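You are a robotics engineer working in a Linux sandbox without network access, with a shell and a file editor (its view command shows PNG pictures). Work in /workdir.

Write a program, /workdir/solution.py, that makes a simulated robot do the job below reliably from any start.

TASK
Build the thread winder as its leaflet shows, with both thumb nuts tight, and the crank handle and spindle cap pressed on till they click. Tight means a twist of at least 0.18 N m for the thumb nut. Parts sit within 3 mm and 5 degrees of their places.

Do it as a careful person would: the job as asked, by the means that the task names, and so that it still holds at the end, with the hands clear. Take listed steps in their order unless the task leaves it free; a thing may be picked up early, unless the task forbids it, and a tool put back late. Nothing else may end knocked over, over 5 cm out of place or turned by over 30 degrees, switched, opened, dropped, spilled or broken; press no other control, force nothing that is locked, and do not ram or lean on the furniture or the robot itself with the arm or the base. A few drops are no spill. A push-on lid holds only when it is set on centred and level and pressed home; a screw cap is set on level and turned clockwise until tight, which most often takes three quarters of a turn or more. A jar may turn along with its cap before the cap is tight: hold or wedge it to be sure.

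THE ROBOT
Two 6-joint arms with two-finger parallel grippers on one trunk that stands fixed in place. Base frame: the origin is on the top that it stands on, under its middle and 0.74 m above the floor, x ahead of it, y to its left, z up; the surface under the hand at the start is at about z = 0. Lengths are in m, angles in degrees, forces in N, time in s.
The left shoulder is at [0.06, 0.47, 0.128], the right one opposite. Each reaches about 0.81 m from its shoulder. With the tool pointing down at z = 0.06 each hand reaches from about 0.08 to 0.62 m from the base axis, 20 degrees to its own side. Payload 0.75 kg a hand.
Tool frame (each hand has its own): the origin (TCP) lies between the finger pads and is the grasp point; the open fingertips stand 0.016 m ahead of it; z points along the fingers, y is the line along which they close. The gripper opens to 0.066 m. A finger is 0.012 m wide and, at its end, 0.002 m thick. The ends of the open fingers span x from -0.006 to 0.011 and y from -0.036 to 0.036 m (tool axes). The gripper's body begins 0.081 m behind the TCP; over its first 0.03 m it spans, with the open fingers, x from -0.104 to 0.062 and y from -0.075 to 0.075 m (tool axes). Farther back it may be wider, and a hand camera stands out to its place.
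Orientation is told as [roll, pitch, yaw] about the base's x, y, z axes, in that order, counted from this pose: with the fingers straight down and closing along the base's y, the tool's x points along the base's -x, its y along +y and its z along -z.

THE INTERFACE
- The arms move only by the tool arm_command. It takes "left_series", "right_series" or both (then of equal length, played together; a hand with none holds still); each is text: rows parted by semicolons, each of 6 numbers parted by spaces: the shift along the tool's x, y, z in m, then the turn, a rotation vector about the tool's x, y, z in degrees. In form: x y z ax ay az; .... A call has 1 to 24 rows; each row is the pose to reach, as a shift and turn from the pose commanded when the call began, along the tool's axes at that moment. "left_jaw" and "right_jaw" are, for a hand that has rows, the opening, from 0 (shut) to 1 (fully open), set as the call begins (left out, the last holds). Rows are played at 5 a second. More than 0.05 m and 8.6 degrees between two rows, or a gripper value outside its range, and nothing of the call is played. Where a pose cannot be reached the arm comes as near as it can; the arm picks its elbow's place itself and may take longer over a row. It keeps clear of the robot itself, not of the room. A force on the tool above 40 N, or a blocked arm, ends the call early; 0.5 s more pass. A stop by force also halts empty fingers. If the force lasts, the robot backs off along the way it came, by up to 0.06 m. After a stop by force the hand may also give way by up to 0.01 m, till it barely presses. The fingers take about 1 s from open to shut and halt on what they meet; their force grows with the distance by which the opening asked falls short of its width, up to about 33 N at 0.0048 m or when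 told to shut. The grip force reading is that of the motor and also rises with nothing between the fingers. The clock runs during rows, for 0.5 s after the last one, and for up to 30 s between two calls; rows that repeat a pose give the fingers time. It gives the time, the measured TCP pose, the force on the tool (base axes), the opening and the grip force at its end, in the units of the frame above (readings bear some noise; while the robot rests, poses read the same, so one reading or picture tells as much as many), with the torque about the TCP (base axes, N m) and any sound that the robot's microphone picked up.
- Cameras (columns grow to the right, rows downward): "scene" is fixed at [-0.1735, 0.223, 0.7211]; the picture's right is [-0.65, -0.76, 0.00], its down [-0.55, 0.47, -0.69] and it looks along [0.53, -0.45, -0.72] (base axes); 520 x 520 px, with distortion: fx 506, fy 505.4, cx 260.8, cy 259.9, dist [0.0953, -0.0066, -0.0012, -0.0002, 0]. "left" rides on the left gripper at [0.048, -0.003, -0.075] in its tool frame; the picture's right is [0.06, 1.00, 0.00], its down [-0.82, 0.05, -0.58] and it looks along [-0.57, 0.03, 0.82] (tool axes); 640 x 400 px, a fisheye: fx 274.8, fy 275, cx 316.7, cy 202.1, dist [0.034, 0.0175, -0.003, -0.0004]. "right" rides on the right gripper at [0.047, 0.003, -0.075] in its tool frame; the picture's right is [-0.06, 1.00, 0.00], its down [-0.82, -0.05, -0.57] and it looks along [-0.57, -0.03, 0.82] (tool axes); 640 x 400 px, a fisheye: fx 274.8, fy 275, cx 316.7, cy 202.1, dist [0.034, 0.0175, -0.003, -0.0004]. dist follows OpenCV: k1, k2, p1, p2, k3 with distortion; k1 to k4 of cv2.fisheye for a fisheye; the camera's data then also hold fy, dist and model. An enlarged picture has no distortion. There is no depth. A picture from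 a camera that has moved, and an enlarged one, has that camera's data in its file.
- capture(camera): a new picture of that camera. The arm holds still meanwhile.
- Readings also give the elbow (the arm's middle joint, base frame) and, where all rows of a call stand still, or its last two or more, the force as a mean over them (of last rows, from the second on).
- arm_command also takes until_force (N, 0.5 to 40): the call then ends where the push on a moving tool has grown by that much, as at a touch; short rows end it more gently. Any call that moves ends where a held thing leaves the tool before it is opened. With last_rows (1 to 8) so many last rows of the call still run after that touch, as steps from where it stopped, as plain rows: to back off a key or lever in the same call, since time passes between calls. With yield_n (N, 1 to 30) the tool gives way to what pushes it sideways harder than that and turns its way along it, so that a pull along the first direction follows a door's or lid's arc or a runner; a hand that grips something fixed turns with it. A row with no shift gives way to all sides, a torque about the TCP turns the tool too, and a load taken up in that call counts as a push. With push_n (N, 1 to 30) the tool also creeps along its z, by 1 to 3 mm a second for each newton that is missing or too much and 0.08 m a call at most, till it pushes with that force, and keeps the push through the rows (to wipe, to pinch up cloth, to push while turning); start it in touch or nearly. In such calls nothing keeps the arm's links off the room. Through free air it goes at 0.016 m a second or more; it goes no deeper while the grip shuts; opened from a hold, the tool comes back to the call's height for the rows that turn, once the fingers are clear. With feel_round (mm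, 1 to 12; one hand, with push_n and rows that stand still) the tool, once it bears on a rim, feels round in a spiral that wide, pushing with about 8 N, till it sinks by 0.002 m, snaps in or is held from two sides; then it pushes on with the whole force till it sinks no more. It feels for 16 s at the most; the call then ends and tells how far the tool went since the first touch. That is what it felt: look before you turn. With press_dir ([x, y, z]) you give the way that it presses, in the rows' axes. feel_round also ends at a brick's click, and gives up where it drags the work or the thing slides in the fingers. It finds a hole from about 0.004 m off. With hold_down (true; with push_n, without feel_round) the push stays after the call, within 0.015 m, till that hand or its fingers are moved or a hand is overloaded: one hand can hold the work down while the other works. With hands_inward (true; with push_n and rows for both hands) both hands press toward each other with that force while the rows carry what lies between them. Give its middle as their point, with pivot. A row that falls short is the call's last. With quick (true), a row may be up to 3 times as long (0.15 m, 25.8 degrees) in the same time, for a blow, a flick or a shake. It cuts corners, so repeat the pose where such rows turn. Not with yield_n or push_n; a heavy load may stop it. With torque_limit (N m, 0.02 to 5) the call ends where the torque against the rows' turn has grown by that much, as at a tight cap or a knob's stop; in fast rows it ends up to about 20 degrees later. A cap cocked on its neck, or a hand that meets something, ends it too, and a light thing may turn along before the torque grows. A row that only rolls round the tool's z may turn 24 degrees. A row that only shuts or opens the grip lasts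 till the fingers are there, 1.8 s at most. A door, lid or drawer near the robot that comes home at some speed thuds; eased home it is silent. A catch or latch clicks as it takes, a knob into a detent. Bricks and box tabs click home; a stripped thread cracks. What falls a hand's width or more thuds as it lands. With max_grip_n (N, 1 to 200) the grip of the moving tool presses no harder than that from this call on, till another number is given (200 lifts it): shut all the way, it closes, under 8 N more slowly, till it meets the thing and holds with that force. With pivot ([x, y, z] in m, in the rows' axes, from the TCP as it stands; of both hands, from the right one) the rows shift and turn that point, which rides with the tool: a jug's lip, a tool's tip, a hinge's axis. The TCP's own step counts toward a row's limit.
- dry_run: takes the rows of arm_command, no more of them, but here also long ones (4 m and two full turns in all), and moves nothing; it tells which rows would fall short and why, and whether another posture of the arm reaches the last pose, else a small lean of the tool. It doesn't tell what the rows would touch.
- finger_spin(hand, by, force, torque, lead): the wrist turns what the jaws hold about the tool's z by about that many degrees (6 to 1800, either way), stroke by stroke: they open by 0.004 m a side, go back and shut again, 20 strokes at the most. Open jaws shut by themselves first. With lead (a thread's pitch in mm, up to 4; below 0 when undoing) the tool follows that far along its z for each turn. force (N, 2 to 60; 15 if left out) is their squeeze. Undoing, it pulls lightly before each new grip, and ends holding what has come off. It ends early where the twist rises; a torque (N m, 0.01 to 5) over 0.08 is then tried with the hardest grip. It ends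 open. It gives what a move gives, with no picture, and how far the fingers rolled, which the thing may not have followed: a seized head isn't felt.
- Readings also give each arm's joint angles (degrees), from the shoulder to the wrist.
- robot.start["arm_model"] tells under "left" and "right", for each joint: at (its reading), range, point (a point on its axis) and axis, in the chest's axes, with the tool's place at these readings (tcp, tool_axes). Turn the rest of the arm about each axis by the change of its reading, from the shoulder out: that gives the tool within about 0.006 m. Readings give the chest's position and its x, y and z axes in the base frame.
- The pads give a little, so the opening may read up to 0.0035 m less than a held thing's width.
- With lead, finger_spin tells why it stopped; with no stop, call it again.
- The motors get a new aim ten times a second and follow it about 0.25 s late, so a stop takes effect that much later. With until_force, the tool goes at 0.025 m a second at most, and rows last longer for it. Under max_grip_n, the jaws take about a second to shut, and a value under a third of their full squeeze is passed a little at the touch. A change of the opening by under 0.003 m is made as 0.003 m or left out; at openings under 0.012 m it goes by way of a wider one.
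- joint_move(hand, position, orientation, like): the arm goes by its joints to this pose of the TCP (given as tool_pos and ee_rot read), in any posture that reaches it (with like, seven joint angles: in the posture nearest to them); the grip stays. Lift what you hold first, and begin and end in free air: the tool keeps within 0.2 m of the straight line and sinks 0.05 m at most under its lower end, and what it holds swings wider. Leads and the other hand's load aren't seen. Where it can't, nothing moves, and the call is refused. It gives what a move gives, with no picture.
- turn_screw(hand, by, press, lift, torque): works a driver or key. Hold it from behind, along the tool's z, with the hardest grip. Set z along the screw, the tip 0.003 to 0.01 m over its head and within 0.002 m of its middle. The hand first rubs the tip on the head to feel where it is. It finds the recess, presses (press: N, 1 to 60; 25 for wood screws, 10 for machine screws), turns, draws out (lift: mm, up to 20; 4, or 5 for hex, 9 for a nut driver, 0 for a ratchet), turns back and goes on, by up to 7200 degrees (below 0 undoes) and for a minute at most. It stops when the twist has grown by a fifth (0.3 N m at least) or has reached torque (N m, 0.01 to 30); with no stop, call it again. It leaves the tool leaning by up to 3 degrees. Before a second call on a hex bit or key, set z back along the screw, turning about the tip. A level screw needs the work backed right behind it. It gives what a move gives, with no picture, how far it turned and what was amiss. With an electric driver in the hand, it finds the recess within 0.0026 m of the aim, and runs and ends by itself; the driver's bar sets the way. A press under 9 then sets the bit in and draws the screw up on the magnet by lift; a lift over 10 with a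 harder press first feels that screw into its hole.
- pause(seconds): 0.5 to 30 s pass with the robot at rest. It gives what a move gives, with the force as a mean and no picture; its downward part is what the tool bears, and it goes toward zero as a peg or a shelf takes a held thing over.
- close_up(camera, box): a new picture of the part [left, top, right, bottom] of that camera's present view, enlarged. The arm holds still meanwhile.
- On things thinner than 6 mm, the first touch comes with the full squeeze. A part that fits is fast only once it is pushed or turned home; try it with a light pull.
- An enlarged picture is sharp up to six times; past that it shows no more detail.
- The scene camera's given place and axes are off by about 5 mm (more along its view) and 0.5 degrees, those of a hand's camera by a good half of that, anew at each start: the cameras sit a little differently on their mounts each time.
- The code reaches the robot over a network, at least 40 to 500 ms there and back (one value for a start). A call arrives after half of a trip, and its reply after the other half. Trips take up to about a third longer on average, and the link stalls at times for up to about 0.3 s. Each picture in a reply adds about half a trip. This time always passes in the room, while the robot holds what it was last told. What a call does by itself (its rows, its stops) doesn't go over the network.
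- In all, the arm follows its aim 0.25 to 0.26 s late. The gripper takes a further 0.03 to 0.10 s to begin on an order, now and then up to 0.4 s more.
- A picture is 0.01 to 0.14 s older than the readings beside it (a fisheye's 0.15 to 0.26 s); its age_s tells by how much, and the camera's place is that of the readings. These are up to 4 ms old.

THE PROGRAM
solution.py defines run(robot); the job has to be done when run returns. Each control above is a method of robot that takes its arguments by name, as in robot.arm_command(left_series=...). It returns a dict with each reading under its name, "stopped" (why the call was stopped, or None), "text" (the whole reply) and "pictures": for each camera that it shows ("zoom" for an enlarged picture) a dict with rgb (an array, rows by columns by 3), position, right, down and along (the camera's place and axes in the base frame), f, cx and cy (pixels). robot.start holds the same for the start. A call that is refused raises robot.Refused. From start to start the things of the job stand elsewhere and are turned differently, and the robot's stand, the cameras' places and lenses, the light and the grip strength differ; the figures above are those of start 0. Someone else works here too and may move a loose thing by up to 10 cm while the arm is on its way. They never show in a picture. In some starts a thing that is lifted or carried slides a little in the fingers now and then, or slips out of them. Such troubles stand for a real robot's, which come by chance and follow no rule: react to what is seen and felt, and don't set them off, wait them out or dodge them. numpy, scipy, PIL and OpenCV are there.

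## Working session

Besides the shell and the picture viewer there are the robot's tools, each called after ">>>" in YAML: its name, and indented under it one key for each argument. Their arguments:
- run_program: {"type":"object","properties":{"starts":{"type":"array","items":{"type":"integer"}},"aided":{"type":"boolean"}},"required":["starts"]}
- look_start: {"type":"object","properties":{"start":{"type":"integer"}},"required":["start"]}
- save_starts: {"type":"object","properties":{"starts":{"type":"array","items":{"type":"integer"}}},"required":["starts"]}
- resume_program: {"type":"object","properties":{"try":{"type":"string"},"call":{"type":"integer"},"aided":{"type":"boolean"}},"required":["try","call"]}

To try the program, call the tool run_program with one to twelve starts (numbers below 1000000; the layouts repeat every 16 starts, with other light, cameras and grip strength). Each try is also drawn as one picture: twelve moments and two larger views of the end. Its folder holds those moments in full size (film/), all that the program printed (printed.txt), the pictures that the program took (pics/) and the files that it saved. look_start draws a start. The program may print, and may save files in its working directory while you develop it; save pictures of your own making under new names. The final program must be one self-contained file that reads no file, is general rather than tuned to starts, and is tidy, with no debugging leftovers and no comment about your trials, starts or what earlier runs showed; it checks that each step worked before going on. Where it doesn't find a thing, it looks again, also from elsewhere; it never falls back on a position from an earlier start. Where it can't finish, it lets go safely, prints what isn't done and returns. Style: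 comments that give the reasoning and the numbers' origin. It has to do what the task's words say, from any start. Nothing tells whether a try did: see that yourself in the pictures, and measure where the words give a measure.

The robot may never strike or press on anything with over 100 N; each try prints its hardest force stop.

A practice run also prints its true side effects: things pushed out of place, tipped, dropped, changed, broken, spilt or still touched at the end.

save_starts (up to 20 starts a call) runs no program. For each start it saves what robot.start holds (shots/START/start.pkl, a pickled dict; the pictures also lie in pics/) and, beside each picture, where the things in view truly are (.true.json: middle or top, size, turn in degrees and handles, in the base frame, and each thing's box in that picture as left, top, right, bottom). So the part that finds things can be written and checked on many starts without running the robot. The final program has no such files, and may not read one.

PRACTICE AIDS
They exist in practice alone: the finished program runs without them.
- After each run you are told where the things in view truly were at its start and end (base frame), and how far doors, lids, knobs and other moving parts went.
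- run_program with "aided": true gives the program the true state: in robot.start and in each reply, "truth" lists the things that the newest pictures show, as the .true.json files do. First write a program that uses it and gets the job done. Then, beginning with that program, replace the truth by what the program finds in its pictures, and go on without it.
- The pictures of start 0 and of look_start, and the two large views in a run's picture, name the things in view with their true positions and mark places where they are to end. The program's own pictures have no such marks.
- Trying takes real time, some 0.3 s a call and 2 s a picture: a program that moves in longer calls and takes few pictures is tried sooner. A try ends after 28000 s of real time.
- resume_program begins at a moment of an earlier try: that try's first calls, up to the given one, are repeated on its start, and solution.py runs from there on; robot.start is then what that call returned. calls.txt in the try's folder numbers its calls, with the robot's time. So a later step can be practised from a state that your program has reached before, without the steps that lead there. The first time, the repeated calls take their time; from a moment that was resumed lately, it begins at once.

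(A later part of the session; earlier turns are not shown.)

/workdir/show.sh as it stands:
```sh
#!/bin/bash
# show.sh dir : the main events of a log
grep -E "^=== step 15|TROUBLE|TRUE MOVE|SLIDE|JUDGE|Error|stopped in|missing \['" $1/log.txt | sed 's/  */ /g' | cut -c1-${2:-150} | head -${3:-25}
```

>>> run_program:
  starts: [78,79,80,81,82,83,84,85,86,87,88,89]
  aided: true

```text
start 78: the program ran to its end; ended at 1819 s after 992 calls; force stops 0; side effects: none; picture: runs/044_start78/film.png
truly, at the start (base frame, m): winder base middle [0.223, -0.222, 0.033], turned -103.0 degrees; large red gear middle [0.141, 0.027, 0.026], turned -102.0 degrees; white gear middle [0.291, 0.028, 0.006], turned -59.0 degrees; green spindle gear middle [0.426, 0.08, 0.05], turned -72.0 degrees; bridge plate middle [0.381, -0.194, 0.014], turned -81.0 degrees; spacer sleeve middle [0.391, 0.011, 0.009], turned -83.0 degrees; spacer sleeve middle [0.454, -0.058, 0.009], turned -92.0 degrees; empty yellow core middle [0.258, -0.429, 0.031], turned -71.0 degrees; thread guide middle [0.379, -0.451, 0.036], turned -114.0 degrees; tension disc middle [0.455, -0.293, 0.005], turned -94.0 degrees; tension disc middle [0.459, -0.244, 0.005], turned -93.0 degrees; teal thread spool middle [0.371, -0.363, 0.046], turned -81.0 degrees; thumb nut middle [0.456, -0.139, 0.007], turned 99.0 degrees; thumb nut middle [0.452, -0.192, 0.007], turned 85.0 degrees; crank handle middle [0.183, -0.458, 0.019], turned -95.0 degrees; spindle cap middle [0.278, -0.532, 0.008], turned 88.0 degrees
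truly, at the end (base frame, m): winder base middle [0.223, -0.222, 0.033], turned -103.0 degrees; large red gear middle [0.242, -0.141, 0.044], turned -66.0 degrees; white gear middle [0.228, -0.2, 0.024], turned 133.0 degrees; green spindle gear middle [0.219, -0.241, 0.068], turned -57.0 degrees; bridge plate middle [0.232, -0.183, 0.037], turned -103.0 degrees; spacer sleeve middle [0.254, -0.088, 0.024], turned 69.0 degrees; spacer sleeve middle [0.21, -0.277, 0.024], turned -77.0 degrees; empty yellow core middle [0.219, -0.241, 0.076], turned -24.0 degrees; thread guide middle [0.162, -0.3, 0.052], turned -102.0 degrees; tension disc middle [0.158, -0.342, 0.021], turned 133.0 degrees; tension disc middle [0.158, -0.342, 0.03], turned 88.0 degrees; teal thread spool middle [0.225, -0.349, 0.062], turned -65.0 degrees; thumb nut middle [0.21, -0.278, 0.047], turned -78.0 degrees; thumb nut middle [0.254, -0.088, 0.047], turned -80.0 degrees; crank handle middle [0.246, -0.123, 0.078], turned -103.0 degrees; spindle cap middle [0.219, -0.241, 0.116], turned 150.0 degrees
sleeve: the sleeve is not where it should be
all in place

start 79: the program ran to its end; ended at 1725 s after 1000 calls; force stops 0; side effects: none; picture: runs/044_start79/film.png
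truly, at the start (base frame, m): winder base middle [0.22, -0.219, 0.033], turned -108.0 degrees; large red gear middle [0.243, 0.033, 0.026], turned -104.0 degrees; white gear middle [0.39, -0.024, 0.006], turned -99.0 degrees; green spindle gear middle [0.407, 0.046, 0.05], turned -103.0 degrees; bridge plate middle [0.376, -0.251, 0.014], turned -85.0 degrees; spacer sleeve middle [0.473, 0.024, 0.009], turned -89.0 degrees; spacer sleeve middle [0.455, -0.077, 0.009], turned -91.0 degrees; empty yellow core middle [0.233, -0.422, 0.031], turned -68.0 degrees; thread guide middle [0.354, -0.437, 0.036], turned -98.0 degrees; tension disc middle [0.454, -0.264, 0.005], turned -79.0 degrees; tension disc middle [0.455, -0.315, 0.005], turned -86.0 degrees; teal thread spool middle [0.411, -0.42, 0.046], turned -95.0 degrees; thumb nut middle [0.382, -0.094, 0.007], turned 115.0 degrees; thumb nut middle [0.44, -0.123, 0.007], turned 108.0 degrees; crank handle middle [0.204, -0.497, 0.019], turned -76.0 degrees; spindle cap middle [0.33, -0.489, 0.008], turned 66.0 degrees
truly, at the end (base frame, m): winder base middle [0.22, -0.219, 0.033], turned -108.0 degrees; large red gear middle [0.245, -0.14, 0.044], turned -115.0 degrees; white gear middle [0.227, -0.198, 0.024], turned 106.0 degrees; green spindle gear middle [0.214, -0.238, 0.068], turned -94.0 degrees; bridge plate middle [0.232, -0.181, 0.037], turned -108.0 degrees; spacer sleeve middle [0.202, -0.274, 0.024], turned -92.0 degrees; spacer sleeve middle [0.262, -0.089, 0.024], turned -109.0 degrees; empty yellow core middle [0.214, -0.238, 0.076], turned -26.0 degrees; thread guide middle [0.152, -0.292, 0.052], turned -107.0 degrees; tension disc middle [0.145, -0.334, 0.021], turned 98.0 degrees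; tension disc middle [0.145, -0.334, 0.03], turned -148.0 degrees; teal thread spool middle [0.211, -0.346, 0.062], turned -69.0 degrees; thumb nut middle [0.262, -0.089, 0.047], turned 125.0 degrees; thumb nut middle [0.202, -0.274, 0.047], turned 69.0 degrees; crank handle middle [0.251, -0.123, 0.078], turned -109.0 degrees; spindle cap middle [0.214, -0.238, 0.116], turned -147.0 degrees
tension disc: the fingers do not get at the tension disc
all in place

start 80: the program ran to its end; ended at 1594 s after 903 calls; force stops 0; side effects: none; picture: runs/044_start80/film.png
truly, at the start (base frame, m): winder base middle [0.246, -0.223, 0.033], turned -101.0 degrees; large red gear middle [0.157, 0.03, 0.026], turned -95.0 degrees; white gear middle [0.327, 0.009, 0.006], turned -65.0 degrees; green spindle gear middle [0.442, 0.055, 0.05], turned -77.0 degrees; bridge plate middle [0.389, -0.218, 0.014], turned -87.0 degrees; spacer sleeve middle [0.363, -0.074, 0.009], turned -73.0 degrees; spacer sleeve middle [0.388, 0.004, 0.009], turned -67.0 degrees; empty yellow core middle [0.266, -0.422, 0.031], turned -99.0 degrees; thread guide middle [0.365, -0.382, 0.036], turned -119.0 degrees; tension disc middle [0.454, -0.262, 0.005], turned -91.0 degrees; tension disc middle [0.375, -0.466, 0.005], turned -123.0 degrees; teal thread spool middle [0.453, -0.486, 0.046], turned -101.0 degrees; thumb nut middle [0.411, -0.051, 0.007], turned 81.0 degrees; thumb nut middle [0.452, -0.197, 0.007], turned 90.0 degrees; crank handle middle [0.218, -0.508, 0.019], turned -63.0 degrees; spindle cap middle [0.197, -0.446, 0.008], turned 109.0 degrees
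truly, at the end (base frame, m): winder base middle [0.246, -0.223, 0.033], turned -101.0 degrees; large red gear middle [0.263, -0.141, 0.044], turned -46.0 degrees; white gear middle [0.251, -0.201, 0.024], turned 157.0 degrees; green spindle gear middle [0.242, -0.242, 0.068], turned -85.0 degrees; bridge plate middle [0.255, -0.183, 0.037], turned -101.0 degrees; spacer sleeve middle [0.274, -0.088, 0.024], turned -56.0 degrees; spacer sleeve middle [0.235, -0.279, 0.024], turned -53.0 degrees; empty yellow core middle [0.243, -0.241, 0.076], turned -67.0 degrees; thread guide middle [0.188, -0.302, 0.052], turned 80.0 degrees; tension disc middle [0.185, -0.345, 0.03], turned 91.0 degrees; tension disc middle [0.185, -0.345, 0.021], turned 15.0 degrees; teal thread spool middle [0.251, -0.35, 0.062], turned -25.0 degrees; thumb nut middle [0.273, -0.088, 0.047], turned -65.0 degrees; thumb nut middle [0.235, -0.279, 0.047], turned -20.0 degrees; crank handle middle [0.266, -0.123, 0.078], turned -101.0 degrees; spindle cap middle [0.242, -0.242, 0.116], turned 127.0 degrees
all in place

start 81: the program ran to its end; ended at 1534 s after 936 calls; force stops 0; side effects: none; picture: runs/044_start81/film.png
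truly, at the start (base frame, m): winder base middle [0.232, -0.229, 0.033], turned -86.0 degrees; large red gear middle [0.237, 0.024, 0.026], turned -104.0 degrees; white gear middle [0.374, 0.034, 0.006], turned -97.0 degrees; green spindle gear middle [0.447, 0.041, 0.05], turned -57.0 degrees; bridge plate middle [0.355, -0.206, 0.014], turned -91.0 degrees; spacer sleeve middle [0.372, -0.061, 0.009], turned -96.0 degrees; spacer sleeve middle [0.453, -0.026, 0.009], turned -95.0 degrees; empty yellow core middle [0.388, -0.411, 0.031], turned -66.0 degrees; thread guide middle [0.329, -0.429, 0.036], turned -60.0 degrees; tension disc middle [0.393, -0.352, 0.005], turned -89.0 degrees; tension disc middle [0.439, -0.303, 0.005], turned -105.0 degrees; teal thread spool middle [0.34, -0.535, 0.046], turned -123.0 degrees; thumb nut middle [0.414, -0.104, 0.007], turned 96.0 degrees; thumb nut middle [0.456, -0.207, 0.007], turned 106.0 degrees; crank handle middle [0.115, -0.337, 0.019], turned -62.0 degrees; spindle cap middle [0.262, -0.494, 0.008], turned 117.0 degrees
truly, at the end (base frame, m): winder base middle [0.232, -0.23, 0.033], turned -86.0 degrees; large red gear middle [0.226, -0.147, 0.044], turned -92.0 degrees; white gear middle [0.23, -0.207, 0.024], turned 128.0 degrees; green spindle gear middle [0.233, -0.249, 0.068], turned 110.0 degrees; bridge plate middle [0.229, -0.189, 0.037], turned -86.0 degrees; spacer sleeve middle [0.222, -0.092, 0.024], turned -60.0 degrees; spacer sleeve middle [0.236, -0.287, 0.024], turned -74.0 degrees; empty yellow core middle [0.233, -0.249, 0.076], turned -30.0 degrees; thread guide middle [0.196, -0.322, 0.052], turned 95.0 degrees; tension disc middle [0.205, -0.363, 0.021], turned -128.0 degrees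; tension disc middle [0.205, -0.363, 0.03], turned -171.0 degrees; teal thread spool middle [0.27, -0.351, 0.062], turned -72.0 degrees; thumb nut middle [0.222, -0.093, 0.047], turned 53.0 degrees; thumb nut middle [0.236, -0.287, 0.047], turned -20.0 degrees; crank handle middle [0.224, -0.128, 0.078], turned -86.0 degrees; spindle cap middle [0.233, -0.249, 0.116], turned 165.0 degrees
red gear: the red gear is not where it should be
all in place

start 82: the program ran to its end; ended at 1689 s after 969 calls; force stops 0; side effects: none; picture: runs/044_start82/film.png
truly, at the start (base frame, m): winder base middle [0.25, -0.224, 0.033], turned -82.0 degrees; large red gear middle [0.239, 0.011, 0.026], turned -89.0 degrees; white gear middle [0.361, 0.005, 0.006], turned -87.0 degrees; green spindle gear middle [0.431, 0.037, 0.05], turned -97.0 degrees; bridge plate middle [0.381, -0.154, 0.014], turned -91.0 degrees; spacer sleeve middle [0.442, -0.032, 0.009], turned -100.0 degrees; spacer sleeve middle [0.473, -0.086, 0.009], turned -97.0 degrees; empty yellow core middle [0.317, -0.421, 0.031], turned -110.0 degrees; thread guide middle [0.341, -0.495, 0.036], turned -82.0 degrees; tension disc middle [0.395, -0.373, 0.005], turned -95.0 degrees; tension disc middle [0.433, -0.313, 0.005], turned -97.0 degrees; teal thread spool middle [0.464, -0.412, 0.046], turned -82.0 degrees; thumb nut middle [0.468, -0.125, 0.007], turned 88.0 degrees; thumb nut middle [0.457, -0.194, 0.007], turned 104.0 degrees; crank handle middle [0.197, -0.502, 0.019], turned -86.0 degrees; spindle cap middle [0.263, -0.465, 0.008], turned 91.0 degrees
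truly, at the end (base frame, m): winder base middle [0.25, -0.224, 0.033], turned -81.0 degrees; large red gear middle [0.238, -0.143, 0.044], turned -104.0 degrees; white gear middle [0.247, -0.202, 0.024], turned 110.0 degrees; green spindle gear middle [0.253, -0.244, 0.068], turned -96.0 degrees; bridge plate middle [0.244, -0.185, 0.037], turned -81.0 degrees; spacer sleeve middle [0.23, -0.089, 0.024], turned -107.0 degrees; spacer sleeve middle [0.259, -0.281, 0.024], turned -89.0 degrees; empty yellow core middle [0.254, -0.244, 0.076], turned -71.0 degrees; thread guide middle [0.222, -0.32, 0.052], turned -81.0 degrees; tension disc middle [0.235, -0.36, 0.021], turned 138.0 degrees; tension disc middle [0.235, -0.36, 0.03], turned -163.0 degrees; teal thread spool middle [0.299, -0.343, 0.062], turned -14.0 degrees; thumb nut middle [0.259, -0.281, 0.047], turned 60.0 degrees; thumb nut middle [0.229, -0.089, 0.047], turned 59.0 degrees; crank handle middle [0.235, -0.124, 0.078], turned -81.0 degrees; spindle cap middle [0.253, -0.244, 0.116], turned 143.0 degrees
thumb nut: the fingers missed the thumb nut
all in place

start 83: the program ran to its end; ended at 1462 s after 907 calls; force stops 0; side effects: none; picture: runs/044_start83/film.png
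truly, at the start (base frame, m): winder base middle [0.243, -0.222, 0.033], turned -79.0 degrees; large red gear middle [0.212, -0.001, 0.026], turned -92.0 degrees; white gear middle [0.326, 0.007, 0.006], turned -70.0 degrees; green spindle gear middle [0.463, 0.077, 0.05], turned -59.0 degrees; bridge plate middle [0.399, -0.163, 0.014], turned -88.0 degrees; spacer sleeve middle [0.443, 0.008, 0.009], turned -127.0 degrees; spacer sleeve middle [0.478, -0.071, 0.009], turned -88.0 degrees; empty yellow core middle [0.194, -0.469, 0.031], turned -70.0 degrees; thread guide middle [0.409, -0.462, 0.036], turned -76.0 degrees; tension disc middle [0.467, -0.251, 0.005], turned -77.0 degrees; tension disc middle [0.469, -0.402, 0.005], turned -98.0 degrees; teal thread spool middle [0.379, -0.342, 0.046], turned -54.0 degrees; thumb nut middle [0.464, -0.15, 0.007], turned 81.0 degrees; thumb nut middle [0.472, -0.197, 0.007], turned 87.0 degrees; crank handle middle [0.339, -0.505, 0.019], turned -125.0 degrees; spindle cap middle [0.314, -0.43, 0.008], turned 52.0 degrees
truly, at the end (base frame, m): winder base middle [0.243, -0.222, 0.033], turned -79.0 degrees; large red gear middle [0.228, -0.14, 0.044], turned -102.0 degrees; white gear middle [0.239, -0.2, 0.024], turned 157.0 degrees; green spindle gear middle [0.247, -0.241, 0.068], turned -64.0 degrees; bridge plate middle [0.236, -0.182, 0.037], turned -80.0 degrees; spacer sleeve middle [0.218, -0.087, 0.024], turned 63.0 degrees; spacer sleeve middle [0.254, -0.278, 0.024], turned -4.0 degrees; empty yellow core middle [0.247, -0.241, 0.076], turned -14.0 degrees; thread guide middle [0.219, -0.318, 0.052], turned -79.0 degrees; tension disc middle [0.233, -0.358, 0.021], turned -97.0 degrees; tension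 disc middle [0.233, -0.358, 0.03], turned 76.0 degrees; teal thread spool middle [0.296, -0.338, 0.062], turned -44.0 degrees; thumb nut middle [0.218, -0.087, 0.047], turned -72.0 degrees; thumb nut middle [0.254, -0.278, 0.047], turned -27.0 degrees; crank handle middle [0.225, -0.122, 0.078], turned -80.0 degrees; spindle cap middle [0.247, -0.241, 0.116], turned 123.0 degrees
all in place

start 84: the program ran to its end; ended at 1780 s after 1006 calls; force stops 0; side effects: none; picture: runs/044_start84/film.png
truly, at the start (base frame, m): winder base middle [0.26, -0.235, 0.033], turned -95.0 degrees; large red gear middle [0.213, -0.01, 0.026], turned -105.0 degrees; white gear middle [0.388, 0.006, 0.006], turned -82.0 degrees; green spindle gear middle [0.469, 0.069, 0.05], turned -88.0 degrees; bridge plate middle [0.389, -0.2, 0.014], turned -86.0 degrees; spacer sleeve middle [0.453, -0.009, 0.009], turned -83.0 degrees; spacer sleeve middle [0.33, -0.028, 0.009], turned -56.0 degrees; empty yellow core middle [0.294, -0.457, 0.031], turned -91.0 degrees; thread guide middle [0.421, -0.404, 0.036], turned -55.0 degrees; tension disc middle [0.374, -0.357, 0.005], turned -105.0 degrees; tension disc middle [0.45, -0.34, 0.005], turned -95.0 degrees; teal thread spool middle [0.401, -0.487, 0.046], turned -80.0 degrees; thumb nut middle [0.453, -0.119, 0.007], turned 92.0 degrees; thumb nut middle [0.462, -0.187, 0.007], turned 88.0 degrees; crank handle middle [0.229, -0.479, 0.019], turned -70.0 degrees; spindle cap middle [0.365, -0.413, 0.008], turned 80.0 degrees
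truly, at the end (base frame, m): winder base middle [0.26, -0.235, 0.033], turned -95.0 degrees; large red gear middle [0.267, -0.152, 0.044], turned -117.0 degrees; white gear middle [0.262, -0.212, 0.024], turned 119.0 degrees; green spindle gear middle [0.258, -0.255, 0.068], turned -107.0 degrees; bridge plate middle [0.263, -0.195, 0.037], turned -95.0 degrees; spacer sleeve middle [0.255, -0.292, 0.024], turned -72.0 degrees; spacer sleeve middle [0.271, -0.098, 0.024], turned -25.0 degrees; empty yellow core middle [0.258, -0.254, 0.076], turned -50.0 degrees; thread guide middle [0.211, -0.321, 0.052], turned 87.0 degrees; tension disc middle [0.213, -0.363, 0.021], turned -123.0 degrees; tension disc middle [0.213, -0.363, 0.03], turned -40.0 degrees; teal thread spool middle [0.28, -0.361, 0.062], turned -54.0 degrees; thumb nut middle [0.271, -0.099, 0.047], turned 145.0 degrees; thumb nut middle [0.255, -0.292, 0.047], turned -71.0 degrees; crank handle middle [0.268, -0.134, 0.078], turned -94.0 degrees; spindle cap middle [0.258, -0.254, 0.117], turned 136.0 degrees
sleeve: the sleeve is not where it should be
cap [-1.1 -0.7  1.7] yaw 0

start 85: the program ran to its end; ended at 1986 s after 1074 calls; force stops 0; side effects: none; picture: runs/044_start85/film.png
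truly, at the start (base frame, m): winder base middle [0.238, -0.233, 0.033], turned -95.0 degrees; large red gear middle [0.231, 0.021, 0.026], turned -97.0 degrees; white gear middle [0.389, -0.024, 0.006], turned -114.0 degrees; green spindle gear middle [0.373, 0.077, 0.05], turned -86.0 degrees; bridge plate middle [0.371, -0.196, 0.014], turned -92.0 degrees; spacer sleeve middle [0.461, -0.011, 0.009], turned -93.0 degrees; spacer sleeve middle [0.323, 0.022, 0.009], turned -103.0 degrees; empty yellow core middle [0.255, -0.452, 0.031], turned -92.0 degrees; thread guide middle [0.353, -0.374, 0.036], turned -102.0 degrees; tension disc middle [0.44, -0.289, 0.005], turned -81.0 degrees; tension disc middle [0.383, -0.458, 0.005], turned -112.0 degrees; teal thread spool middle [0.41, -0.403, 0.046], turned -94.0 degrees; thumb nut middle [0.459, -0.131, 0.007], turned 92.0 degrees; thumb nut middle [0.448, -0.219, 0.007], turned 93.0 degrees; crank handle middle [0.186, -0.486, 0.019], turned -117.0 degrees; spindle cap middle [0.299, -0.507, 0.008], turned 79.0 degrees
truly, at the end (base frame, m): winder base middle [0.238, -0.233, 0.033], turned -95.0 degrees; large red gear middle [0.245, -0.15, 0.044], turned -101.0 degrees; white gear middle [0.24, -0.21, 0.024], turned 95.0 degrees; green spindle gear middle [0.236, -0.252, 0.068], turned -81.0 degrees; bridge plate middle [0.241, -0.192, 0.037], turned -95.0 degrees; spacer sleeve middle [0.233, -0.29, 0.024], turned -25.0 degrees; spacer sleeve middle [0.25, -0.096, 0.024], turned -77.0 degrees; empty yellow core middle [0.237, -0.252, 0.076], turned -51.0 degrees; thread guide middle [0.188, -0.318, 0.052], turned -95.0 degrees; tension disc middle [0.191, -0.361, 0.03], turned 125.0 degrees; tension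 disc middle [0.191, -0.361, 0.021], turned 5.0 degrees; teal thread spool middle [0.257, -0.359, 0.062], turned -82.0 degrees; thumb nut middle [0.233, -0.29, 0.047], turned -54.0 degrees; thumb nut middle [0.25, -0.096, 0.047], turned -97.0 degrees; crank handle middle [0.247, -0.132, 0.078], turned -96.0 degrees; spindle cap middle [0.236, -0.252, 0.116], turned 134.0 degrees
tension disc: the fingers do not get at the tension disc
all in place

start 86: the program ran to its end; ended at 1722 s after 937 calls; force stops 0; side effects: none; picture: runs/044_start86/film.png
truly, at the start (base frame, m): winder base middle [0.231, -0.204, 0.033], turned -85.0 degrees; large red gear middle [0.151, 0.032, 0.026], turned -123.0 degrees; white gear middle [0.28, 0.025, 0.006], turned -119.0 degrees; green spindle gear middle [0.435, 0.04, 0.05], turned -94.0 degrees; bridge plate middle [0.374, -0.184, 0.014], turned -102.0 degrees; spacer sleeve middle [0.346, 0.045, 0.009], turned -96.0 degrees; spacer sleeve middle [0.431, -0.035, 0.009], turned -112.0 degrees; empty yellow core middle [0.317, -0.399, 0.031], turned -97.0 degrees; thread guide middle [0.338, -0.446, 0.036], turned -77.0 degrees; tension disc middle [0.463, -0.259, 0.005], turned -92.0 degrees; tension disc middle [0.374, -0.392, 0.005], turned -104.0 degrees; teal thread spool middle [0.438, -0.442, 0.046], turned -123.0 degrees; thumb nut middle [0.462, -0.142, 0.007], turned 88.0 degrees; thumb nut middle [0.448, -0.212, 0.007], turned 96.0 degrees; crank handle middle [0.191, -0.436, 0.019], turned -101.0 degrees; spindle cap middle [0.263, -0.438, 0.008], turned 64.0 degrees
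truly, at the end (base frame, m): winder base middle [0.231, -0.204, 0.033], turned -85.0 degrees; large red gear middle [0.224, -0.121, 0.044], turned -63.0 degrees; white gear middle [0.229, -0.181, 0.024], turned 83.0 degrees; green spindle gear middle [0.232, -0.223, 0.068], turned -99.0 degrees; bridge plate middle [0.228, -0.163, 0.037], turned -86.0 degrees; spacer sleeve middle [0.22, -0.067, 0.024], turned -152.0 degrees; spacer sleeve middle [0.235, -0.261, 0.024], turned -82.0 degrees; empty yellow core middle [0.233, -0.223, 0.076], turned -3.0 degrees; thread guide middle [0.196, -0.296, 0.052], turned 96.0 degrees; tension disc middle [0.206, -0.338, 0.03], turned 91.0 degrees; tension disc middle [0.206, -0.338, 0.021], turned -70.0 degrees; teal thread spool middle [0.271, -0.325, 0.062], turned -89.0 degrees; thumb nut middle [0.235, -0.261, 0.047], turned -72.0 degrees; thumb nut middle [0.22, -0.067, 0.047], turned 55.0 degrees; crank handle middle [0.223, -0.103, 0.078], turned -85.0 degrees; spindle cap middle [0.232, -0.223, 0.116], turned 83.0 degrees
thumb nut: the thumb nut is not where it should be
all in place

start 87: the program ran to its end; ended at 1553 s after 967 calls; force stops 0; side effects: none; picture: runs/044_start87/film.png
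truly, at the start (base frame, m): winder base middle [0.221, -0.215, 0.033], turned -75.0 degrees; large red gear middle [0.196, 0.023, 0.026], turned -99.0 degrees; white gear middle [0.336, 0.014, 0.006], turned -100.0 degrees; green spindle gear middle [0.446, 0.085, 0.05], turned -78.0 degrees; bridge plate middle [0.385, -0.201, 0.014], turned -99.0 degrees; spacer sleeve middle [0.433, -0.039, 0.009], turned -102.0 degrees; spacer sleeve middle [0.396, -0.051, 0.009], turned -99.0 degrees; empty yellow core middle [0.414, -0.407, 0.031], turned -93.0 degrees; thread guide middle [0.339, -0.451, 0.036], turned -107.0 degrees; tension disc middle [0.395, -0.347, 0.005], turned -113.0 degrees; tension disc middle [0.463, -0.389, 0.005], turned -82.0 degrees; teal thread spool middle [0.43, -0.474, 0.046], turned -95.0 degrees; thumb nut middle [0.456, -0.149, 0.007], turned 75.0 degrees; thumb nut middle [0.46, -0.207, 0.007], turned 76.0 degrees; crank handle middle [0.226, -0.44, 0.019], turned -76.0 degrees; spindle cap middle [0.296, -0.492, 0.008], turned 86.0 degrees
truly, at the end (base frame, m): winder base middle [0.221, -0.215, 0.033], turned -75.0 degrees; large red gear middle [0.2, -0.135, 0.044], turned -113.0 degrees; white gear middle [0.215, -0.193, 0.024], turned 116.0 degrees; green spindle gear middle [0.226, -0.234, 0.068], turned -62.0 degrees; bridge plate middle [0.211, -0.176, 0.037], turned -76.0 degrees; spacer sleeve middle [0.236, -0.271, 0.024], turned -74.0 degrees; spacer sleeve middle [0.186, -0.082, 0.024], turned -40.0 degrees; empty yellow core middle [0.227, -0.234, 0.076], turned -125.0 degrees; thread guide middle [0.203, -0.313, 0.052], turned -74.0 degrees; tension disc middle [0.22, -0.352, 0.021], turned -144.0 degrees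; tension disc middle [0.22, -0.352, 0.03], turned -173.0 degrees; teal thread spool middle [0.282, -0.328, 0.062], turned -66.0 degrees; thumb nut middle [0.187, -0.083, 0.047], turned -165.0 degrees; thumb nut middle [0.235, -0.271, 0.047], turned -25.0 degrees; crank handle middle [0.196, -0.117, 0.078], turned -75.0 degrees; spindle cap middle [0.226, -0.234, 0.116], turned 86.0 degrees
all in place

start 88: the program ran to its end; ended at 1543 s after 928 calls; force stops 0; side effects: none; picture: runs/044_start88/film.png
truly, at the start (base frame, m): winder base middle [0.238, -0.214, 0.033], turned -70.0 degrees; large red gear middle [0.139, 0.012, 0.026], turned -92.0 degrees; white gear middle [0.302, 0.047, 0.006], turned -60.0 degrees; green spindle gear middle [0.49, 0.041, 0.05], turned -93.0 degrees; bridge plate middle [0.394, -0.193, 0.014], turned -92.0 degrees; spacer sleeve middle [0.395, 0.042, 0.009], turned -117.0 degrees; spacer sleeve middle [0.376, -0.026, 0.009], turned -126.0 degrees; empty yellow core middle [0.369, -0.469, 0.031], turned -71.0 degrees; thread guide middle [0.345, -0.418, 0.036], turned -119.0 degrees; tension disc middle [0.39, -0.357, 0.005], turned -76.0 degrees; tension disc middle [0.456, -0.347, 0.005], turned -89.0 degrees; teal thread spool middle [0.429, -0.468, 0.046], turned -61.0 degrees; thumb nut middle [0.46, -0.133, 0.007], turned 84.0 degrees; thumb nut middle [0.455, -0.232, 0.007], turned 79.0 degrees; crank handle middle [0.211, -0.46, 0.019], turned -52.0 degrees; spindle cap middle [0.388, -0.402, 0.008], turned 85.0 degrees
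truly, at the end (base frame, m): winder base middle [0.238, -0.214, 0.033], turned -70.0 degrees; large red gear middle [0.21, -0.136, 0.044], turned -2.0 degrees; white gear middle [0.231, -0.193, 0.024], turned 166.0 degrees; green spindle gear middle [0.245, -0.232, 0.068], turned 125.0 degrees; bridge plate middle [0.225, -0.176, 0.037], turned -70.0 degrees; spacer sleeve middle [0.258, -0.267, 0.024], turned -66.0 degrees; spacer sleeve middle [0.191, -0.086, 0.024], turned -75.0 degrees; empty yellow core middle [0.245, -0.232, 0.076], turned -34.0 degrees; thread guide middle [0.23, -0.313, 0.052], turned -70.0 degrees; tension disc middle [0.251, -0.35, 0.021], turned -100.0 degrees; tension disc middle [0.251, -0.35, 0.03], turned 81.0 degrees; teal thread spool middle [0.31, -0.319, 0.062], turned -25.0 degrees; thumb nut middle [0.258, -0.268, 0.047], turned -20.0 degrees; thumb nut middle [0.191, -0.085, 0.047], turned -50.0 degrees; crank handle middle [0.204, -0.118, 0.078], turned -72.0 degrees; spindle cap middle [0.245, -0.232, 0.116], turned 106.0 degrees
all in place

start 89: the program ran to its end; ended at 1650 s after 944 calls; force stops 0; side effects: none; picture: runs/044_start89/film.png
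truly, at the start (base frame, m): winder base middle [0.251, -0.213, 0.033], turned -91.0 degrees; large red gear middle [0.217, 0.026, 0.026], turned -108.0 degrees; white gear middle [0.322, 0.019, 0.006], turned -67.0 degrees; green spindle gear middle [0.396, 0.057, 0.05], turned -92.0 degrees; bridge plate middle [0.37, -0.182, 0.014], turned -83.0 degrees; spacer sleeve middle [0.462, -0.019, 0.009], turned -73.0 degrees; spacer sleeve middle [0.459, -0.085, 0.009], turned -85.0 degrees; empty yellow core middle [0.332, -0.475, 0.031], turned -56.0 degrees; thread guide middle [0.352, -0.334, 0.036], turned -81.0 degrees; tension disc middle [0.437, -0.279, 0.005], turned -95.0 degrees; tension disc middle [0.39, -0.448, 0.005], turned -79.0 degrees; teal thread spool middle [0.397, -0.392, 0.046], turned -83.0 degrees; thumb nut middle [0.44, -0.137, 0.007], turned 110.0 degrees; thumb nut middle [0.452, -0.201, 0.007], turned 71.0 degrees; crank handle middle [0.234, -0.471, 0.019], turned -79.0 degrees; spindle cap middle [0.281, -0.5, 0.008], turned 96.0 degrees
truly, at the end (base frame, m): winder base middle [0.251, -0.213, 0.033], turned -91.0 degrees; large red gear middle [0.252, -0.13, 0.044], turned -113.0 degrees; white gear middle [0.251, -0.19, 0.024], turned 145.0 degrees; green spindle gear middle [0.25, -0.233, 0.068], turned -105.0 degrees; bridge plate middle [0.251, -0.173, 0.037], turned -91.0 degrees; spacer sleeve middle [0.25, -0.271, 0.024], turned -61.0 degrees; empty yellow core middle [0.25, -0.232, 0.076], turned 0.0 degrees; thread guide middle [0.208, -0.303, 0.052], turned 91.0 degrees; tension disc middle [0.213, -0.344, 0.03], turned -171.0 degrees; tension disc middle [0.214, -0.344, 0.021], turned 162.0 degrees; teal thread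 spool middle [0.28, -0.337, 0.062], turned -71.0 degrees; thumb nut middle [0.252, -0.076, 0.047], turned -61.0 degrees; thumb nut middle [0.25, -0.271, 0.047], turned 50.0 degrees; crank handle middle [0.251, -0.112, 0.078], turned -89.0 degrees; spindle cap middle [0.25, -0.233, 0.116], turned 171.0 degrees; loom base middle [0.27, 0.43, 0.024], turned -90.0 degrees
all in place
```

```bash
cd /workdir; for s in 78 79 80 81 82 83 84 85 86 87 88 89; do echo "== $s picks $(grep -c gripped runs/044_start$s/log.txt)"; ./show.sh runs/044_start$s 130 | grep -v -E "step 15|JUDGE"; done
```

```text
== 78 picks 15
 SLIDE green gear -3.7 true [0.218, -0.24, 0.097] [0.047, 0.147] in travel call 81 gap 10.8
 TRUE MOVE sleeve [454. -58. 9.] -> [441. 22. 9.] call 193
 TROUBLE sleeve the sleeve is not where it should be call 197
 SLIDE sleeve -2.8 true [0.213, -0.274, 0.077] [0.069, 0.086] in travel call 235 gap 14.8
 SLIDE thumb nut -2.6 true [0.276, -0.069, 0.067] [0.06, 0.074] in travel call 313 gap 25.1
 SLIDE thumb nut -6.7 true [0.209, -0.279, 0.067] [0.06, 0.075] in travel call 490 gap 25.1
 TRUE MOVE sleeve [ 210. -278. 28.] -> [ 210. -277. 24.] call 718
 SLIDE tension disc -2.6 true [0.173, -0.344, 0.06] [0.056, 0.065] in travel call 899 gap 28.9
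== 79 picks 15
 SLIDE green gear -6.4 true [0.214, -0.239, 0.097] [0.047, 0.147] in travel call 90 gap 10.8
 SLIDE thumb nut -3.8 true [0.27, -0.061, 0.067] [0.06, 0.074] in travel call 280 gap 25.1
 TROUBLE tension disc the fingers do not get at the tension disc call 856
== 80 picks 15
== 81 picks 15
 TRUE MOVE red gear [237. 24. 26.] -> [203. -25. 26.] call 44
 TROUBLE red gear the red gear is not where it should be call 46
 TRUE MOVE sleeve [222. -93. 28.] -> [222. -92. 24.] call 424
 SLIDE thumb nut -3.2 true [0.212, -0.288, 0.092] [0.085, 0.099] in travel call 444 gap 25.1
== 82 picks 16
 SLIDE green gear -3.3 true [0.253, -0.242, 0.097] [0.047, 0.147] in travel call 100 gap 10.9
 TRUE MOVE sleeve [230. -88. 28.] -> [229. -89. 24.] call 424
 TRUE MOVE thumb nut [ 468. -125. 7.] -> [ 438. -120. 7.] call 443
 TROUBLE thumb nut the fingers missed the thumb nut call 447
== 83 picks 15
 TRUE MOVE sleeve [ 254. -278. 28.] -> [ 254. -278. 24.] call 648
== 84 picks 15
 TRUE MOVE sleeve [330. -28. 9.] -> [304. 24. 9.] call 163
 TROUBLE sleeve the sleeve is not where it should be call 165
 TRUE MOVE sleeve [ 255. -292. 28.] -> [ 255. -292. 24.] call 730
== 85 picks 16
 survey: missing ['green gear'] [('leaflet', 484.0, -185.0), ('bridge', 357.0, -186.0), ('red gear', 213.0, 28.0), ('white gear', 
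 SLIDE green gear -2.9 true [0.236, -0.25, 0.1] [0.05, 0.15] in travel call 102 gap 10.9
 SLIDE sleeve -2.5 true [0.233, -0.287, 0.079] [0.07, 0.088] in travel call 211 gap 15.0
 TRUE MOVE sleeve [ 233. -290. 28.] -> [ 233. -290. 24.] call 714
 TROUBLE tension disc the fingers do not get at the tension disc call 936
== 86 picks 15
 TRUE MOVE thumb nut [ 462. -142. 7.] -> [465. -71. 7.] call 407
 TROUBLE thumb nut the thumb nut is not where it should be call 409
== 87 picks 15
== 88 picks 15
 SLIDE sleeve -2.9 true [0.236, -0.275, 0.076] [0.068, 0.085] in travel call 190 gap 14.7
== 89 picks 15
 SLIDE thumb nut -4.8 true [0.267, -0.05, 0.068] [0.062, 0.075] in travel call 271 gap 25.1
 SLIDE spool -5.4 true [0.307, -0.322, 0.12] [0.074, 0.167] in travel call 909 gap 35.7
```

```bash
cd /workdir; grep -B22 -m1 "TROUBLE" runs/044_start79/log.txt | sed 's/  */ /g' | cut -c1-170; echo; awk '/=== step 10 /,/=== step 11 /' runs/044_start84/log.txt | grep -E "step|heard|TRUE|down|placed|press|SLIDE" | sed 's/  */ /g' | cut -c1-170; for s in 78 79 80 81 82 83 84 85 86 87 88 89; do grep -E "placed (crank|cap|thread)" runs/044_start$s/log.txt | sed 's/  */ /g; s/placed//; s/thread//' | awk '{printf "%s ", $0}' | sed 's/\[ */[/g' | cut -c1-250; echo; done
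```

```text
 snap 79 base
 fit tension disc 1 share 0.84 n 79 moved [-0.27 -0.01 0.67 0.58 -0.41 -0. ] sd [0.13 0.21 0.67 0.84 0.88 0. ]
 snap 80 tension disc
 placed tension disc [-0.27 -0.01 1.19 0.58 -0.41 0.2 ]
=== step 12 tension disc call 842 t 1450.4 cpu 79
 choose tension disc score 3.4 grip,pitch,turn,end,src,dst [ 0. 0. 180. 45. 10.67 4.1 ] at [ 456.36 -316.41 -0.35]
 route rise 45 spare 3.5 ends [20.44 26.65]
 play 22 t 1463.7 F [-5.0, -4.0, -2.7] gap 47.5 off [ 0.29 -0.09 0.69 0.02 -0.32 0.64] 
 play 22 t 1468.8 F [-0.3, -0.1, -2.0] gap 47.5 off [ 0.49 1.41 -0.21 -0.15 -0.41 0.79] 
 fit tension disc 1 share 0.86 n 112 moved [1.14 0.24 0.81 0.03 0.3 0. ] sd [0.2 0.09 0.54 0.48 0.47 0. ]
 snap 81 tension disc
 play 3 t 1471.6 F [4.7, 1.3, 0.1] gap 47.5 off [ 0.4 0.73 -0.25 -0. -0.08 0.54] 
 play 6 t 1473.5 F [-1.4, -1.1, 2.0] gap 47.5 off [ 0.2 0.58 -0.33 -0.04 0.52 0.2 ] 
 play 3 t 1474.8 F [4.4, 1.7, -1.2] gap 47.5 off [ 0.21 0.43 -0.13 -0.21 -0.13 0.3 ] 
 play 3 t 1476.2 F [-3.0, -2.3, -1.0] gap 47.5 off [ 0.2 0.02 0.35 -0.16 -0.11 0.26] 
 play 3 t 1477.4 F [4.3, 1.3, -0.2] gap 47.5 off [ 0.17 0.05 -0.11 -0.09 -0.57 -0.02] 
 play 3 t 1478.9 F [-0.3, -1.3, -2.0] gap 47.5 off [-0.07 0.05 0.35 -0.05 -0.17 0.03] 
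 play 3 t 1480.2 F [-4.6, -1.2, -1.5] gap 47.5 off [ 0.59 0.04 0.18 -0.01 0.1 0.17] 
 play 3 t 1481.5 F [-1.3, -1.2, -1.0] gap 47.5 off [-0.09 0.03 -0.14 -0.06 -0.2 0.01] 
 play 3 t 1482.8 F [-4.7, -1.1, -1.0] gap 47.5 off [ 0.4 -0. 0.32 -0.01 0. 0.17] 
 play 3 t 1484.1 F [3.3, 0.3, -0.6] gap 47.5 off [-0.36 0.03 -0.64 0.09 0.35 -0.04] 
 settle [1.88 1.33 2.26 2.86 1.98 4.64 1.81 3.6 3.78] sag [-1.01 1.27 0.29 0.29 0.03 -1.11] slack [0.53 0.76 0.55 0.2 0.31 0.53]
 TROUBLE tension disc the fingers do not get at the tension disc call 856

=== step 10 cap call 829 t 1508.0 cpu 97
 down 8.0 [-0.24 -0.03 7.85 -0.1 -0.07 0.12]
 down 3.5 [-1.24 -0.34 3.25 0.08 -0.01 -0.12]
 down 0.0 [ 0.22 0.4 1.03 -0.07 -0.26 0.05]
 down [ 0.19 0.39 1.17 -0.13 -0.23 0.05]
 play 1 t 1544.1 F [0.5, -1.4, -0.2] gap 32.0 off [ 0.1 -0.26 0.04 0.1 -0.09 0.12] heard: snap
 placed cap [ 0.35 0.29 1.44 0.26 -0.8 0.06]
 press 0 [-1.28 0.06 -2.45 0.08 -0.49 -0.15] [2.5, 1.8, 2.8] []
 press 6 [-0.24 -0.01 -0.54 0.09 -0.19 -0.15] [1.7, 1.4, 9.7] []
 placed cap [-0.79 -0.65 1.62 0.31 -0.73 0.05]
=== step 11 tension disc call 870 t 1566.9 cpu 104
  crank [0.01 0.07 1.94 -0.51 -2.13 0.11]   crank [0.31 0.07 -0.33 -0.29 -0.03 0.1 ]   cap [-0.68 -0.04 1.13 0.11 -1.17 -0.05]   cap [-0.28 0.38 0.11 0.47 -0.64 -0.05]    guide [-0.44 0.26 2.36 0.45 0.17 0.71] 

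  crank [-0.11 -0.27 3.05 0.98 -2.96 -0.25]   crank [-0.68 -0.61 -0.7 0.23 -0.04 -0.8 ]   cap [-0.58 1.01 1.23 -0.66 -0.37 -0.2 ]   cap [-0.33 0.21 0.2 -0.68 -0.74 -0.2 ]    guide [-0.26 0.33 2.22 0.32 -0.14 1.7 ] 

  crank [0.07 0.18 1.65 -0.18 -2.83 0.45]   crank [0.95 0.29 -0.09 -0.05 0.12 0.02]   cap [-0.37 -0.67 1.94 0.36 -0. -0.01]   cap [0. -0.96 0.78 0.14 -0.07 -0.01]    guide [-0.2 0.21 2.22 -0.29 0.04 1.34] 

  crank [-0.16 0.16 1.54 0.63 -3.16 -0.37]   crank [-0.2 0.21 0.08 -0.24 -0.15 -0.27]   cap [-0.61 -1.09 1.14 0.83 -0.52 0.03]   cap [-1.28 -1.59 -0.25 1.14 -0.47 0.03]    guide [0.07 0.29 1.89 -0.27 -0.03 0.65] 

  crank [0.54 -0.35 2.05 -0.47 -3.19 0.64]   crank [0.03 -0.21 -0.5 0.11 -0.01 0.68]   cap [-1.15 -0.73 1. 0.04 -0.66 -0.06]   cap [-0.64 -0.48 -0.07 -0.01 -0.62 -0.07]    guide [-0.07 -0.24 0.91 0.47 0.1 0.25] 

  crank [-2.03 -0.07 1.98 -0.12 -4.15 -0.01]   crank [-2.4 -0.16 -0.61 -0.11 -0.02 -0.69]   cap [-0.31 -0.48 1.85 0.21 -0.48 0.14]   cap [-0.39 -0.69 0.52 0.26 -0.53 0.14]    guide [-0.09 0.06 1.72 0.42 0.03 -0.29] 

  crank [1.04 -0.03 1.92 -0.59 -3.01 0.56]   crank [0.42 -0.07 -0.13 0.36 -0.11 0.78]   cap [0.35 0.29 1.44 0.26 -0.8 0.06]   cap [-0.79 -0.65 1.62 0.31 -0.73 0.05]    guide [-0.16 0.24 1.79 -0.18 -0.46 -178.22] 

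  crank [0.13 -0.04 1.37 -0.76 -3.98 -1.54]   crank [-0.06 0.01 0.2 0. -0.07 -3.18]   crank [-0.32 -0.25 -0.34 0.09 -0.22 -3.41]   crank [-0.3 -0.29 -0.39 0.12 -0.19 -1.27]   cap [0.37 0.04 1.57 0.21 -0.48 -0.27]   cap [0.27 0.16 0.22 0.36 -0.41 -0.2

  crank [0.21 0.42 1.03 -0.47 -3.24 0.56]   crank [-0.12 0.4 -0.87 -0.39 -0.17 0.45]   cap [0.66 -0.38 1.58 0.15 0.07 -0.03]   cap [0.93 -1.04 0.3 0.75 0.38 -0.03]    guide [-0.14 0.28 1.61 -0.04 0.05 1.08] 

  crank [-1.26 -0.05 0.88 -0.51 -4.59 0.26]   crank [-1.29 -0.24 -0.91 -0.44 -0.77 0.01]   cap [-0.13 -0.3 1.12 0.43 -0.52 -0. ]   cap [-0.09 -0.73 -0.15 0.41 -0.34 -0.01]    guide [-0.05 -0.31 1.59 0.31 -0.32 0.5 ] 

  crank [-0.46 0.05 1.26 0.41 -3.94 -0.73]   crank [-0.58 0.08 -0.26 0.09 0.1 -1.6 ]   cap [0. 0.31 2.12 -0.05 0.28 0.04]   cap [0.41 -0.2 1.04 0.15 0.4 0.04]    guide [-0.2 0.28 1.94 0.62 0.02 -0.86] 

  crank [0.94 -0.1 0.69 -2.05 -2.85 1.43]   crank [0.36 -0.03 -1.13 -0.2 -0.19 2.22]   cap [0.79 0.26 2.1 0.21 -0.62 0.04]   cap [-0.68 -0.15 1.27 0.12 -0.82 0.04]    guide [-0.11 0.28 2.86 -0.4 0.08 0.97] 
```

```bash
cd /workdir; for s in 79 85 80; do echo == $s; grep -E "^=== step|settle" runs/044_start$s/log.txt | awk '/^===/{printf "%s %s: ", $3,$4; f=1; next} f==1{sub(/.*sag/,"sag"); gsub(/ +/," "); print; f=0}'; done
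```

```text
== 79
0 red: sag [ 0.05 0.97 0.5 -0.1 -0.03 0.02] slack [0.3 0.51 0.43 0.16 0.16 0.2 ]
1 green: sag [0.02 1.58 0.65 0.03 0.03 0.08] slack [0.3 0.61 0.4 0.16 0.12 0.18]
2 white: sag [ 0.02 1.23 0.61 0.11 -0.05 -0.11] slack [0.29 0.75 0.46 0.13 0.19 0.2 ]
3 sleeve: sag [-0.06 1.11 0.78 0.06 -0.04 -0. ] slack [0.32 0.84 0.39 0.13 0.13 0.21]
4 sleeve: sag [ 0.01 1.1 1.61 -0.05 -0.55 0.04] slack [0.32 0.77 0.25 0.1 0.19 0.2 ]
5 bridge: sag [-0.1 0.75 0.42 0.03 0.01 -0.2 ] slack [0.33 0.74 0.36 0.09 0.16 0.23]
6 thumb: sag [-0.05 1.2 0.26 0.06 0.02 0.07] slack [0.33 0.69 0.39 0.08 0.13 0.25]
7 thumb: sag [-0.37 1.21 0.37 0.13 0.08 -0.22] slack [0.39 0.71 0.48 0.19 0.13 0.28]
8 core: sag [-1.54 0.87 0.32 0.3 -0.05 -1.57] slack [0.48 0.55 0.52 0.17 0.17 0.23]
9 crank: sag [-1.38 1.27 0.23 0.13 -0.29 -1.24] slack [0.43 0.51 0.61 0.17 0.18 0.3 ]
10 cap: sag [-0.93 1.18 0.25 0.16 0.02 -0.65] slack [0.39 0.57 0.72 0.21 0.24 0.3 ]
11 tension: sag [-0.98 1.5 0.26 0.34 0.15 -0.85] slack [0.45 0.66 0.63 0.18 0.27 0.36]
12 tension: sag [-1.01 1.27 0.29 0.29 0.03 -1.11] slack [0.53 0.76 0.55 0.2 0.31 0.53]
13 thread: sag [-1.15 1.2 0.11 0.11 0.24 -1.19] slack [0.42 0.69 0.56 0.23 0.3 0.61]
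14 spool: sag [-1.16 1.2 0.43 0.26 0.16 -1.18] slack [0.52 0.81 0.62 0.42 0.27 0.77]
15 end: == 85
0 red: sag [ 0. 1.17 0.6 -0.02 -0.03 -0.03] slack [0.3 0.53 0.38 0.17 0.12 0.2 ]
1 green: sag [ 0. 1.41 0.72 -0.07 -0.09 -0.03] slack [0.3 0.7 0.42 0.17 0.08 0.18]
2 white: sag [-0.05 1.17 0.56 0.02 0.04 -0.15] slack [0.29 0.77 0.45 0.15 0.12 0.18]
3 sleeve: sag [-0.04 1.25 0.84 -0.03 -0.06 -0.01] slack [0.31 0.84 0.46 0.14 0.14 0.2 ]
4 sleeve: sag [-0.02 1.07 1.2 -0.04 -0.3 0.09] slack [0.32 0.81 0.48 0.13 0.15 0.2 ]
5 bridge: sag [-0.08 0.64 0.75 0.01 0.02 -0.14] slack [0.3 0.84 0.51 0.1 0.23 0.16]
6 thumb: sag [-0.1 0.83 0.67 0.05 0.08 -0.01] slack [0.3 0.73 0.48 0.11 0.29 0.15]
7 thumb: sag [-0.12 0.87 0.7 0.13 0.16 -0.16] slack [0.32 0.71 0.49 0.17 0.21 0.17]
8 core: sag [ 0.24 1.03 -0.67 0.21 0.85 0.09] slack [0.46 0.53 0.49 0.18 0.3 0.27]
9 crank: sag [ 0.22 1.03 -0.7 0.18 0.96 0.11] slack [0.61 0.55 0.45 0.2 0.25 0.42]
10 cap: sag [ 0.22 1.02 -0.64 0.07 1.03 0.17] slack [0.63 0.6 0.41 0.27 0.23 0.53]
11 tension: sag [ 0.27 0.97 -0.5 -0.58 0.57 1.09] slack [0.67 0.62 0.4 0.43 0.25 0.9 ]
12 tension: sag [-0.05 1.28 -0.68 0.07 0.91 -0.29] slack [0.53 0.57 0.42 0.41 0.28 0.77]
13 thread: sag [-0.32 1.21 -0.6 0.57 0.69 -0.73] slack [0.55 0.62 0.43 0.45 0.34 0.77]
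14 spool: sag [-0.35 1.45 -0.68 0.37 0.68 -0.58] slack [0.75 0.61 0.49 0.48 0.4 0.9 ]
15 end: == 80
0 red: sag [-0.01 1.45 0.58 -0.05 -0.11 -0. ] slack [0.3 0.57 0.42 0.16 0.15 0.18]
1 green: sag [-0.01 1.28 0.37 -0.07 0.05 -0.04] slack [0.3 0.67 0.42 0.16 0.17 0.18]
2 white: sag [-0.06 0.94 0.46 0.03 0.21 -0.09] slack [0.31 0.66 0.41 0.17 0.15 0.19]
3 sleeve: sag [ 0.02 1.18 0.31 -0.02 0.12 -0.06] slack [0.32 0.68 0.51 0.14 0.18 0.22]
4 sleeve: sag [-0. 1.46 0.38 -0.02 0.07 -0.05] slack [0.33 0.71 0.45 0.15 0.23 0.24]
5 bridge: sag [ 0.02 0.98 0.37 0.05 0.06 -0.1 ] slack [0.33 0.75 0.47 0.14 0.22 0.23]
6 thumb: sag [ 0.06 1.32 0.24 0.03 0.29 -0.05] slack [0.33 0.73 0.48 0.15 0.26 0.23]
7 thumb: sag [-0.06 1.37 0.43 -0.01 -0.1 -0.23] slack [0.35 0.77 0.49 0.18 0.21 0.21]
8 core: sag [ 0.26 0.77 0.09 -0.13 0.15 0.23] slack [0.4 0.62 0.45 0.19 0.26 0.22]
9 crank: sag [ 0.43 0.54 0.14 -0.16 0.23 0.51] slack [0.4 0.65 0.49 0.19 0.24 0.27]
10 cap: sag [ 0.15 0.81 0.12 -0.11 0.22 0.14] slack [0.41 0.65 0.5 0.16 0.25 0.2 ]
11 tension: sag [ 0.13 0.76 0.13 -0.24 0.32 0.39] slack [0.38 0.56 0.53 0.17 0.26 0.23]
12 tension: sag [ 0.29 0.97 0.02 -0.3 0.27 0.38] slack [0.38 0.52 0.52 0.18 0.27 0.22]
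13 thread: sag [ 0.14 0.91 0.1 -0.16 0.21 0.18] slack [0.42 0.54 0.52 0.2 0.3 0.25]
14 spool: sag [ 0.14 0.93 0.1 -0.27 0.21 0.06] slack [0.39 0.52 0.54 0.21 0.29 0.25]
15 end: 
```

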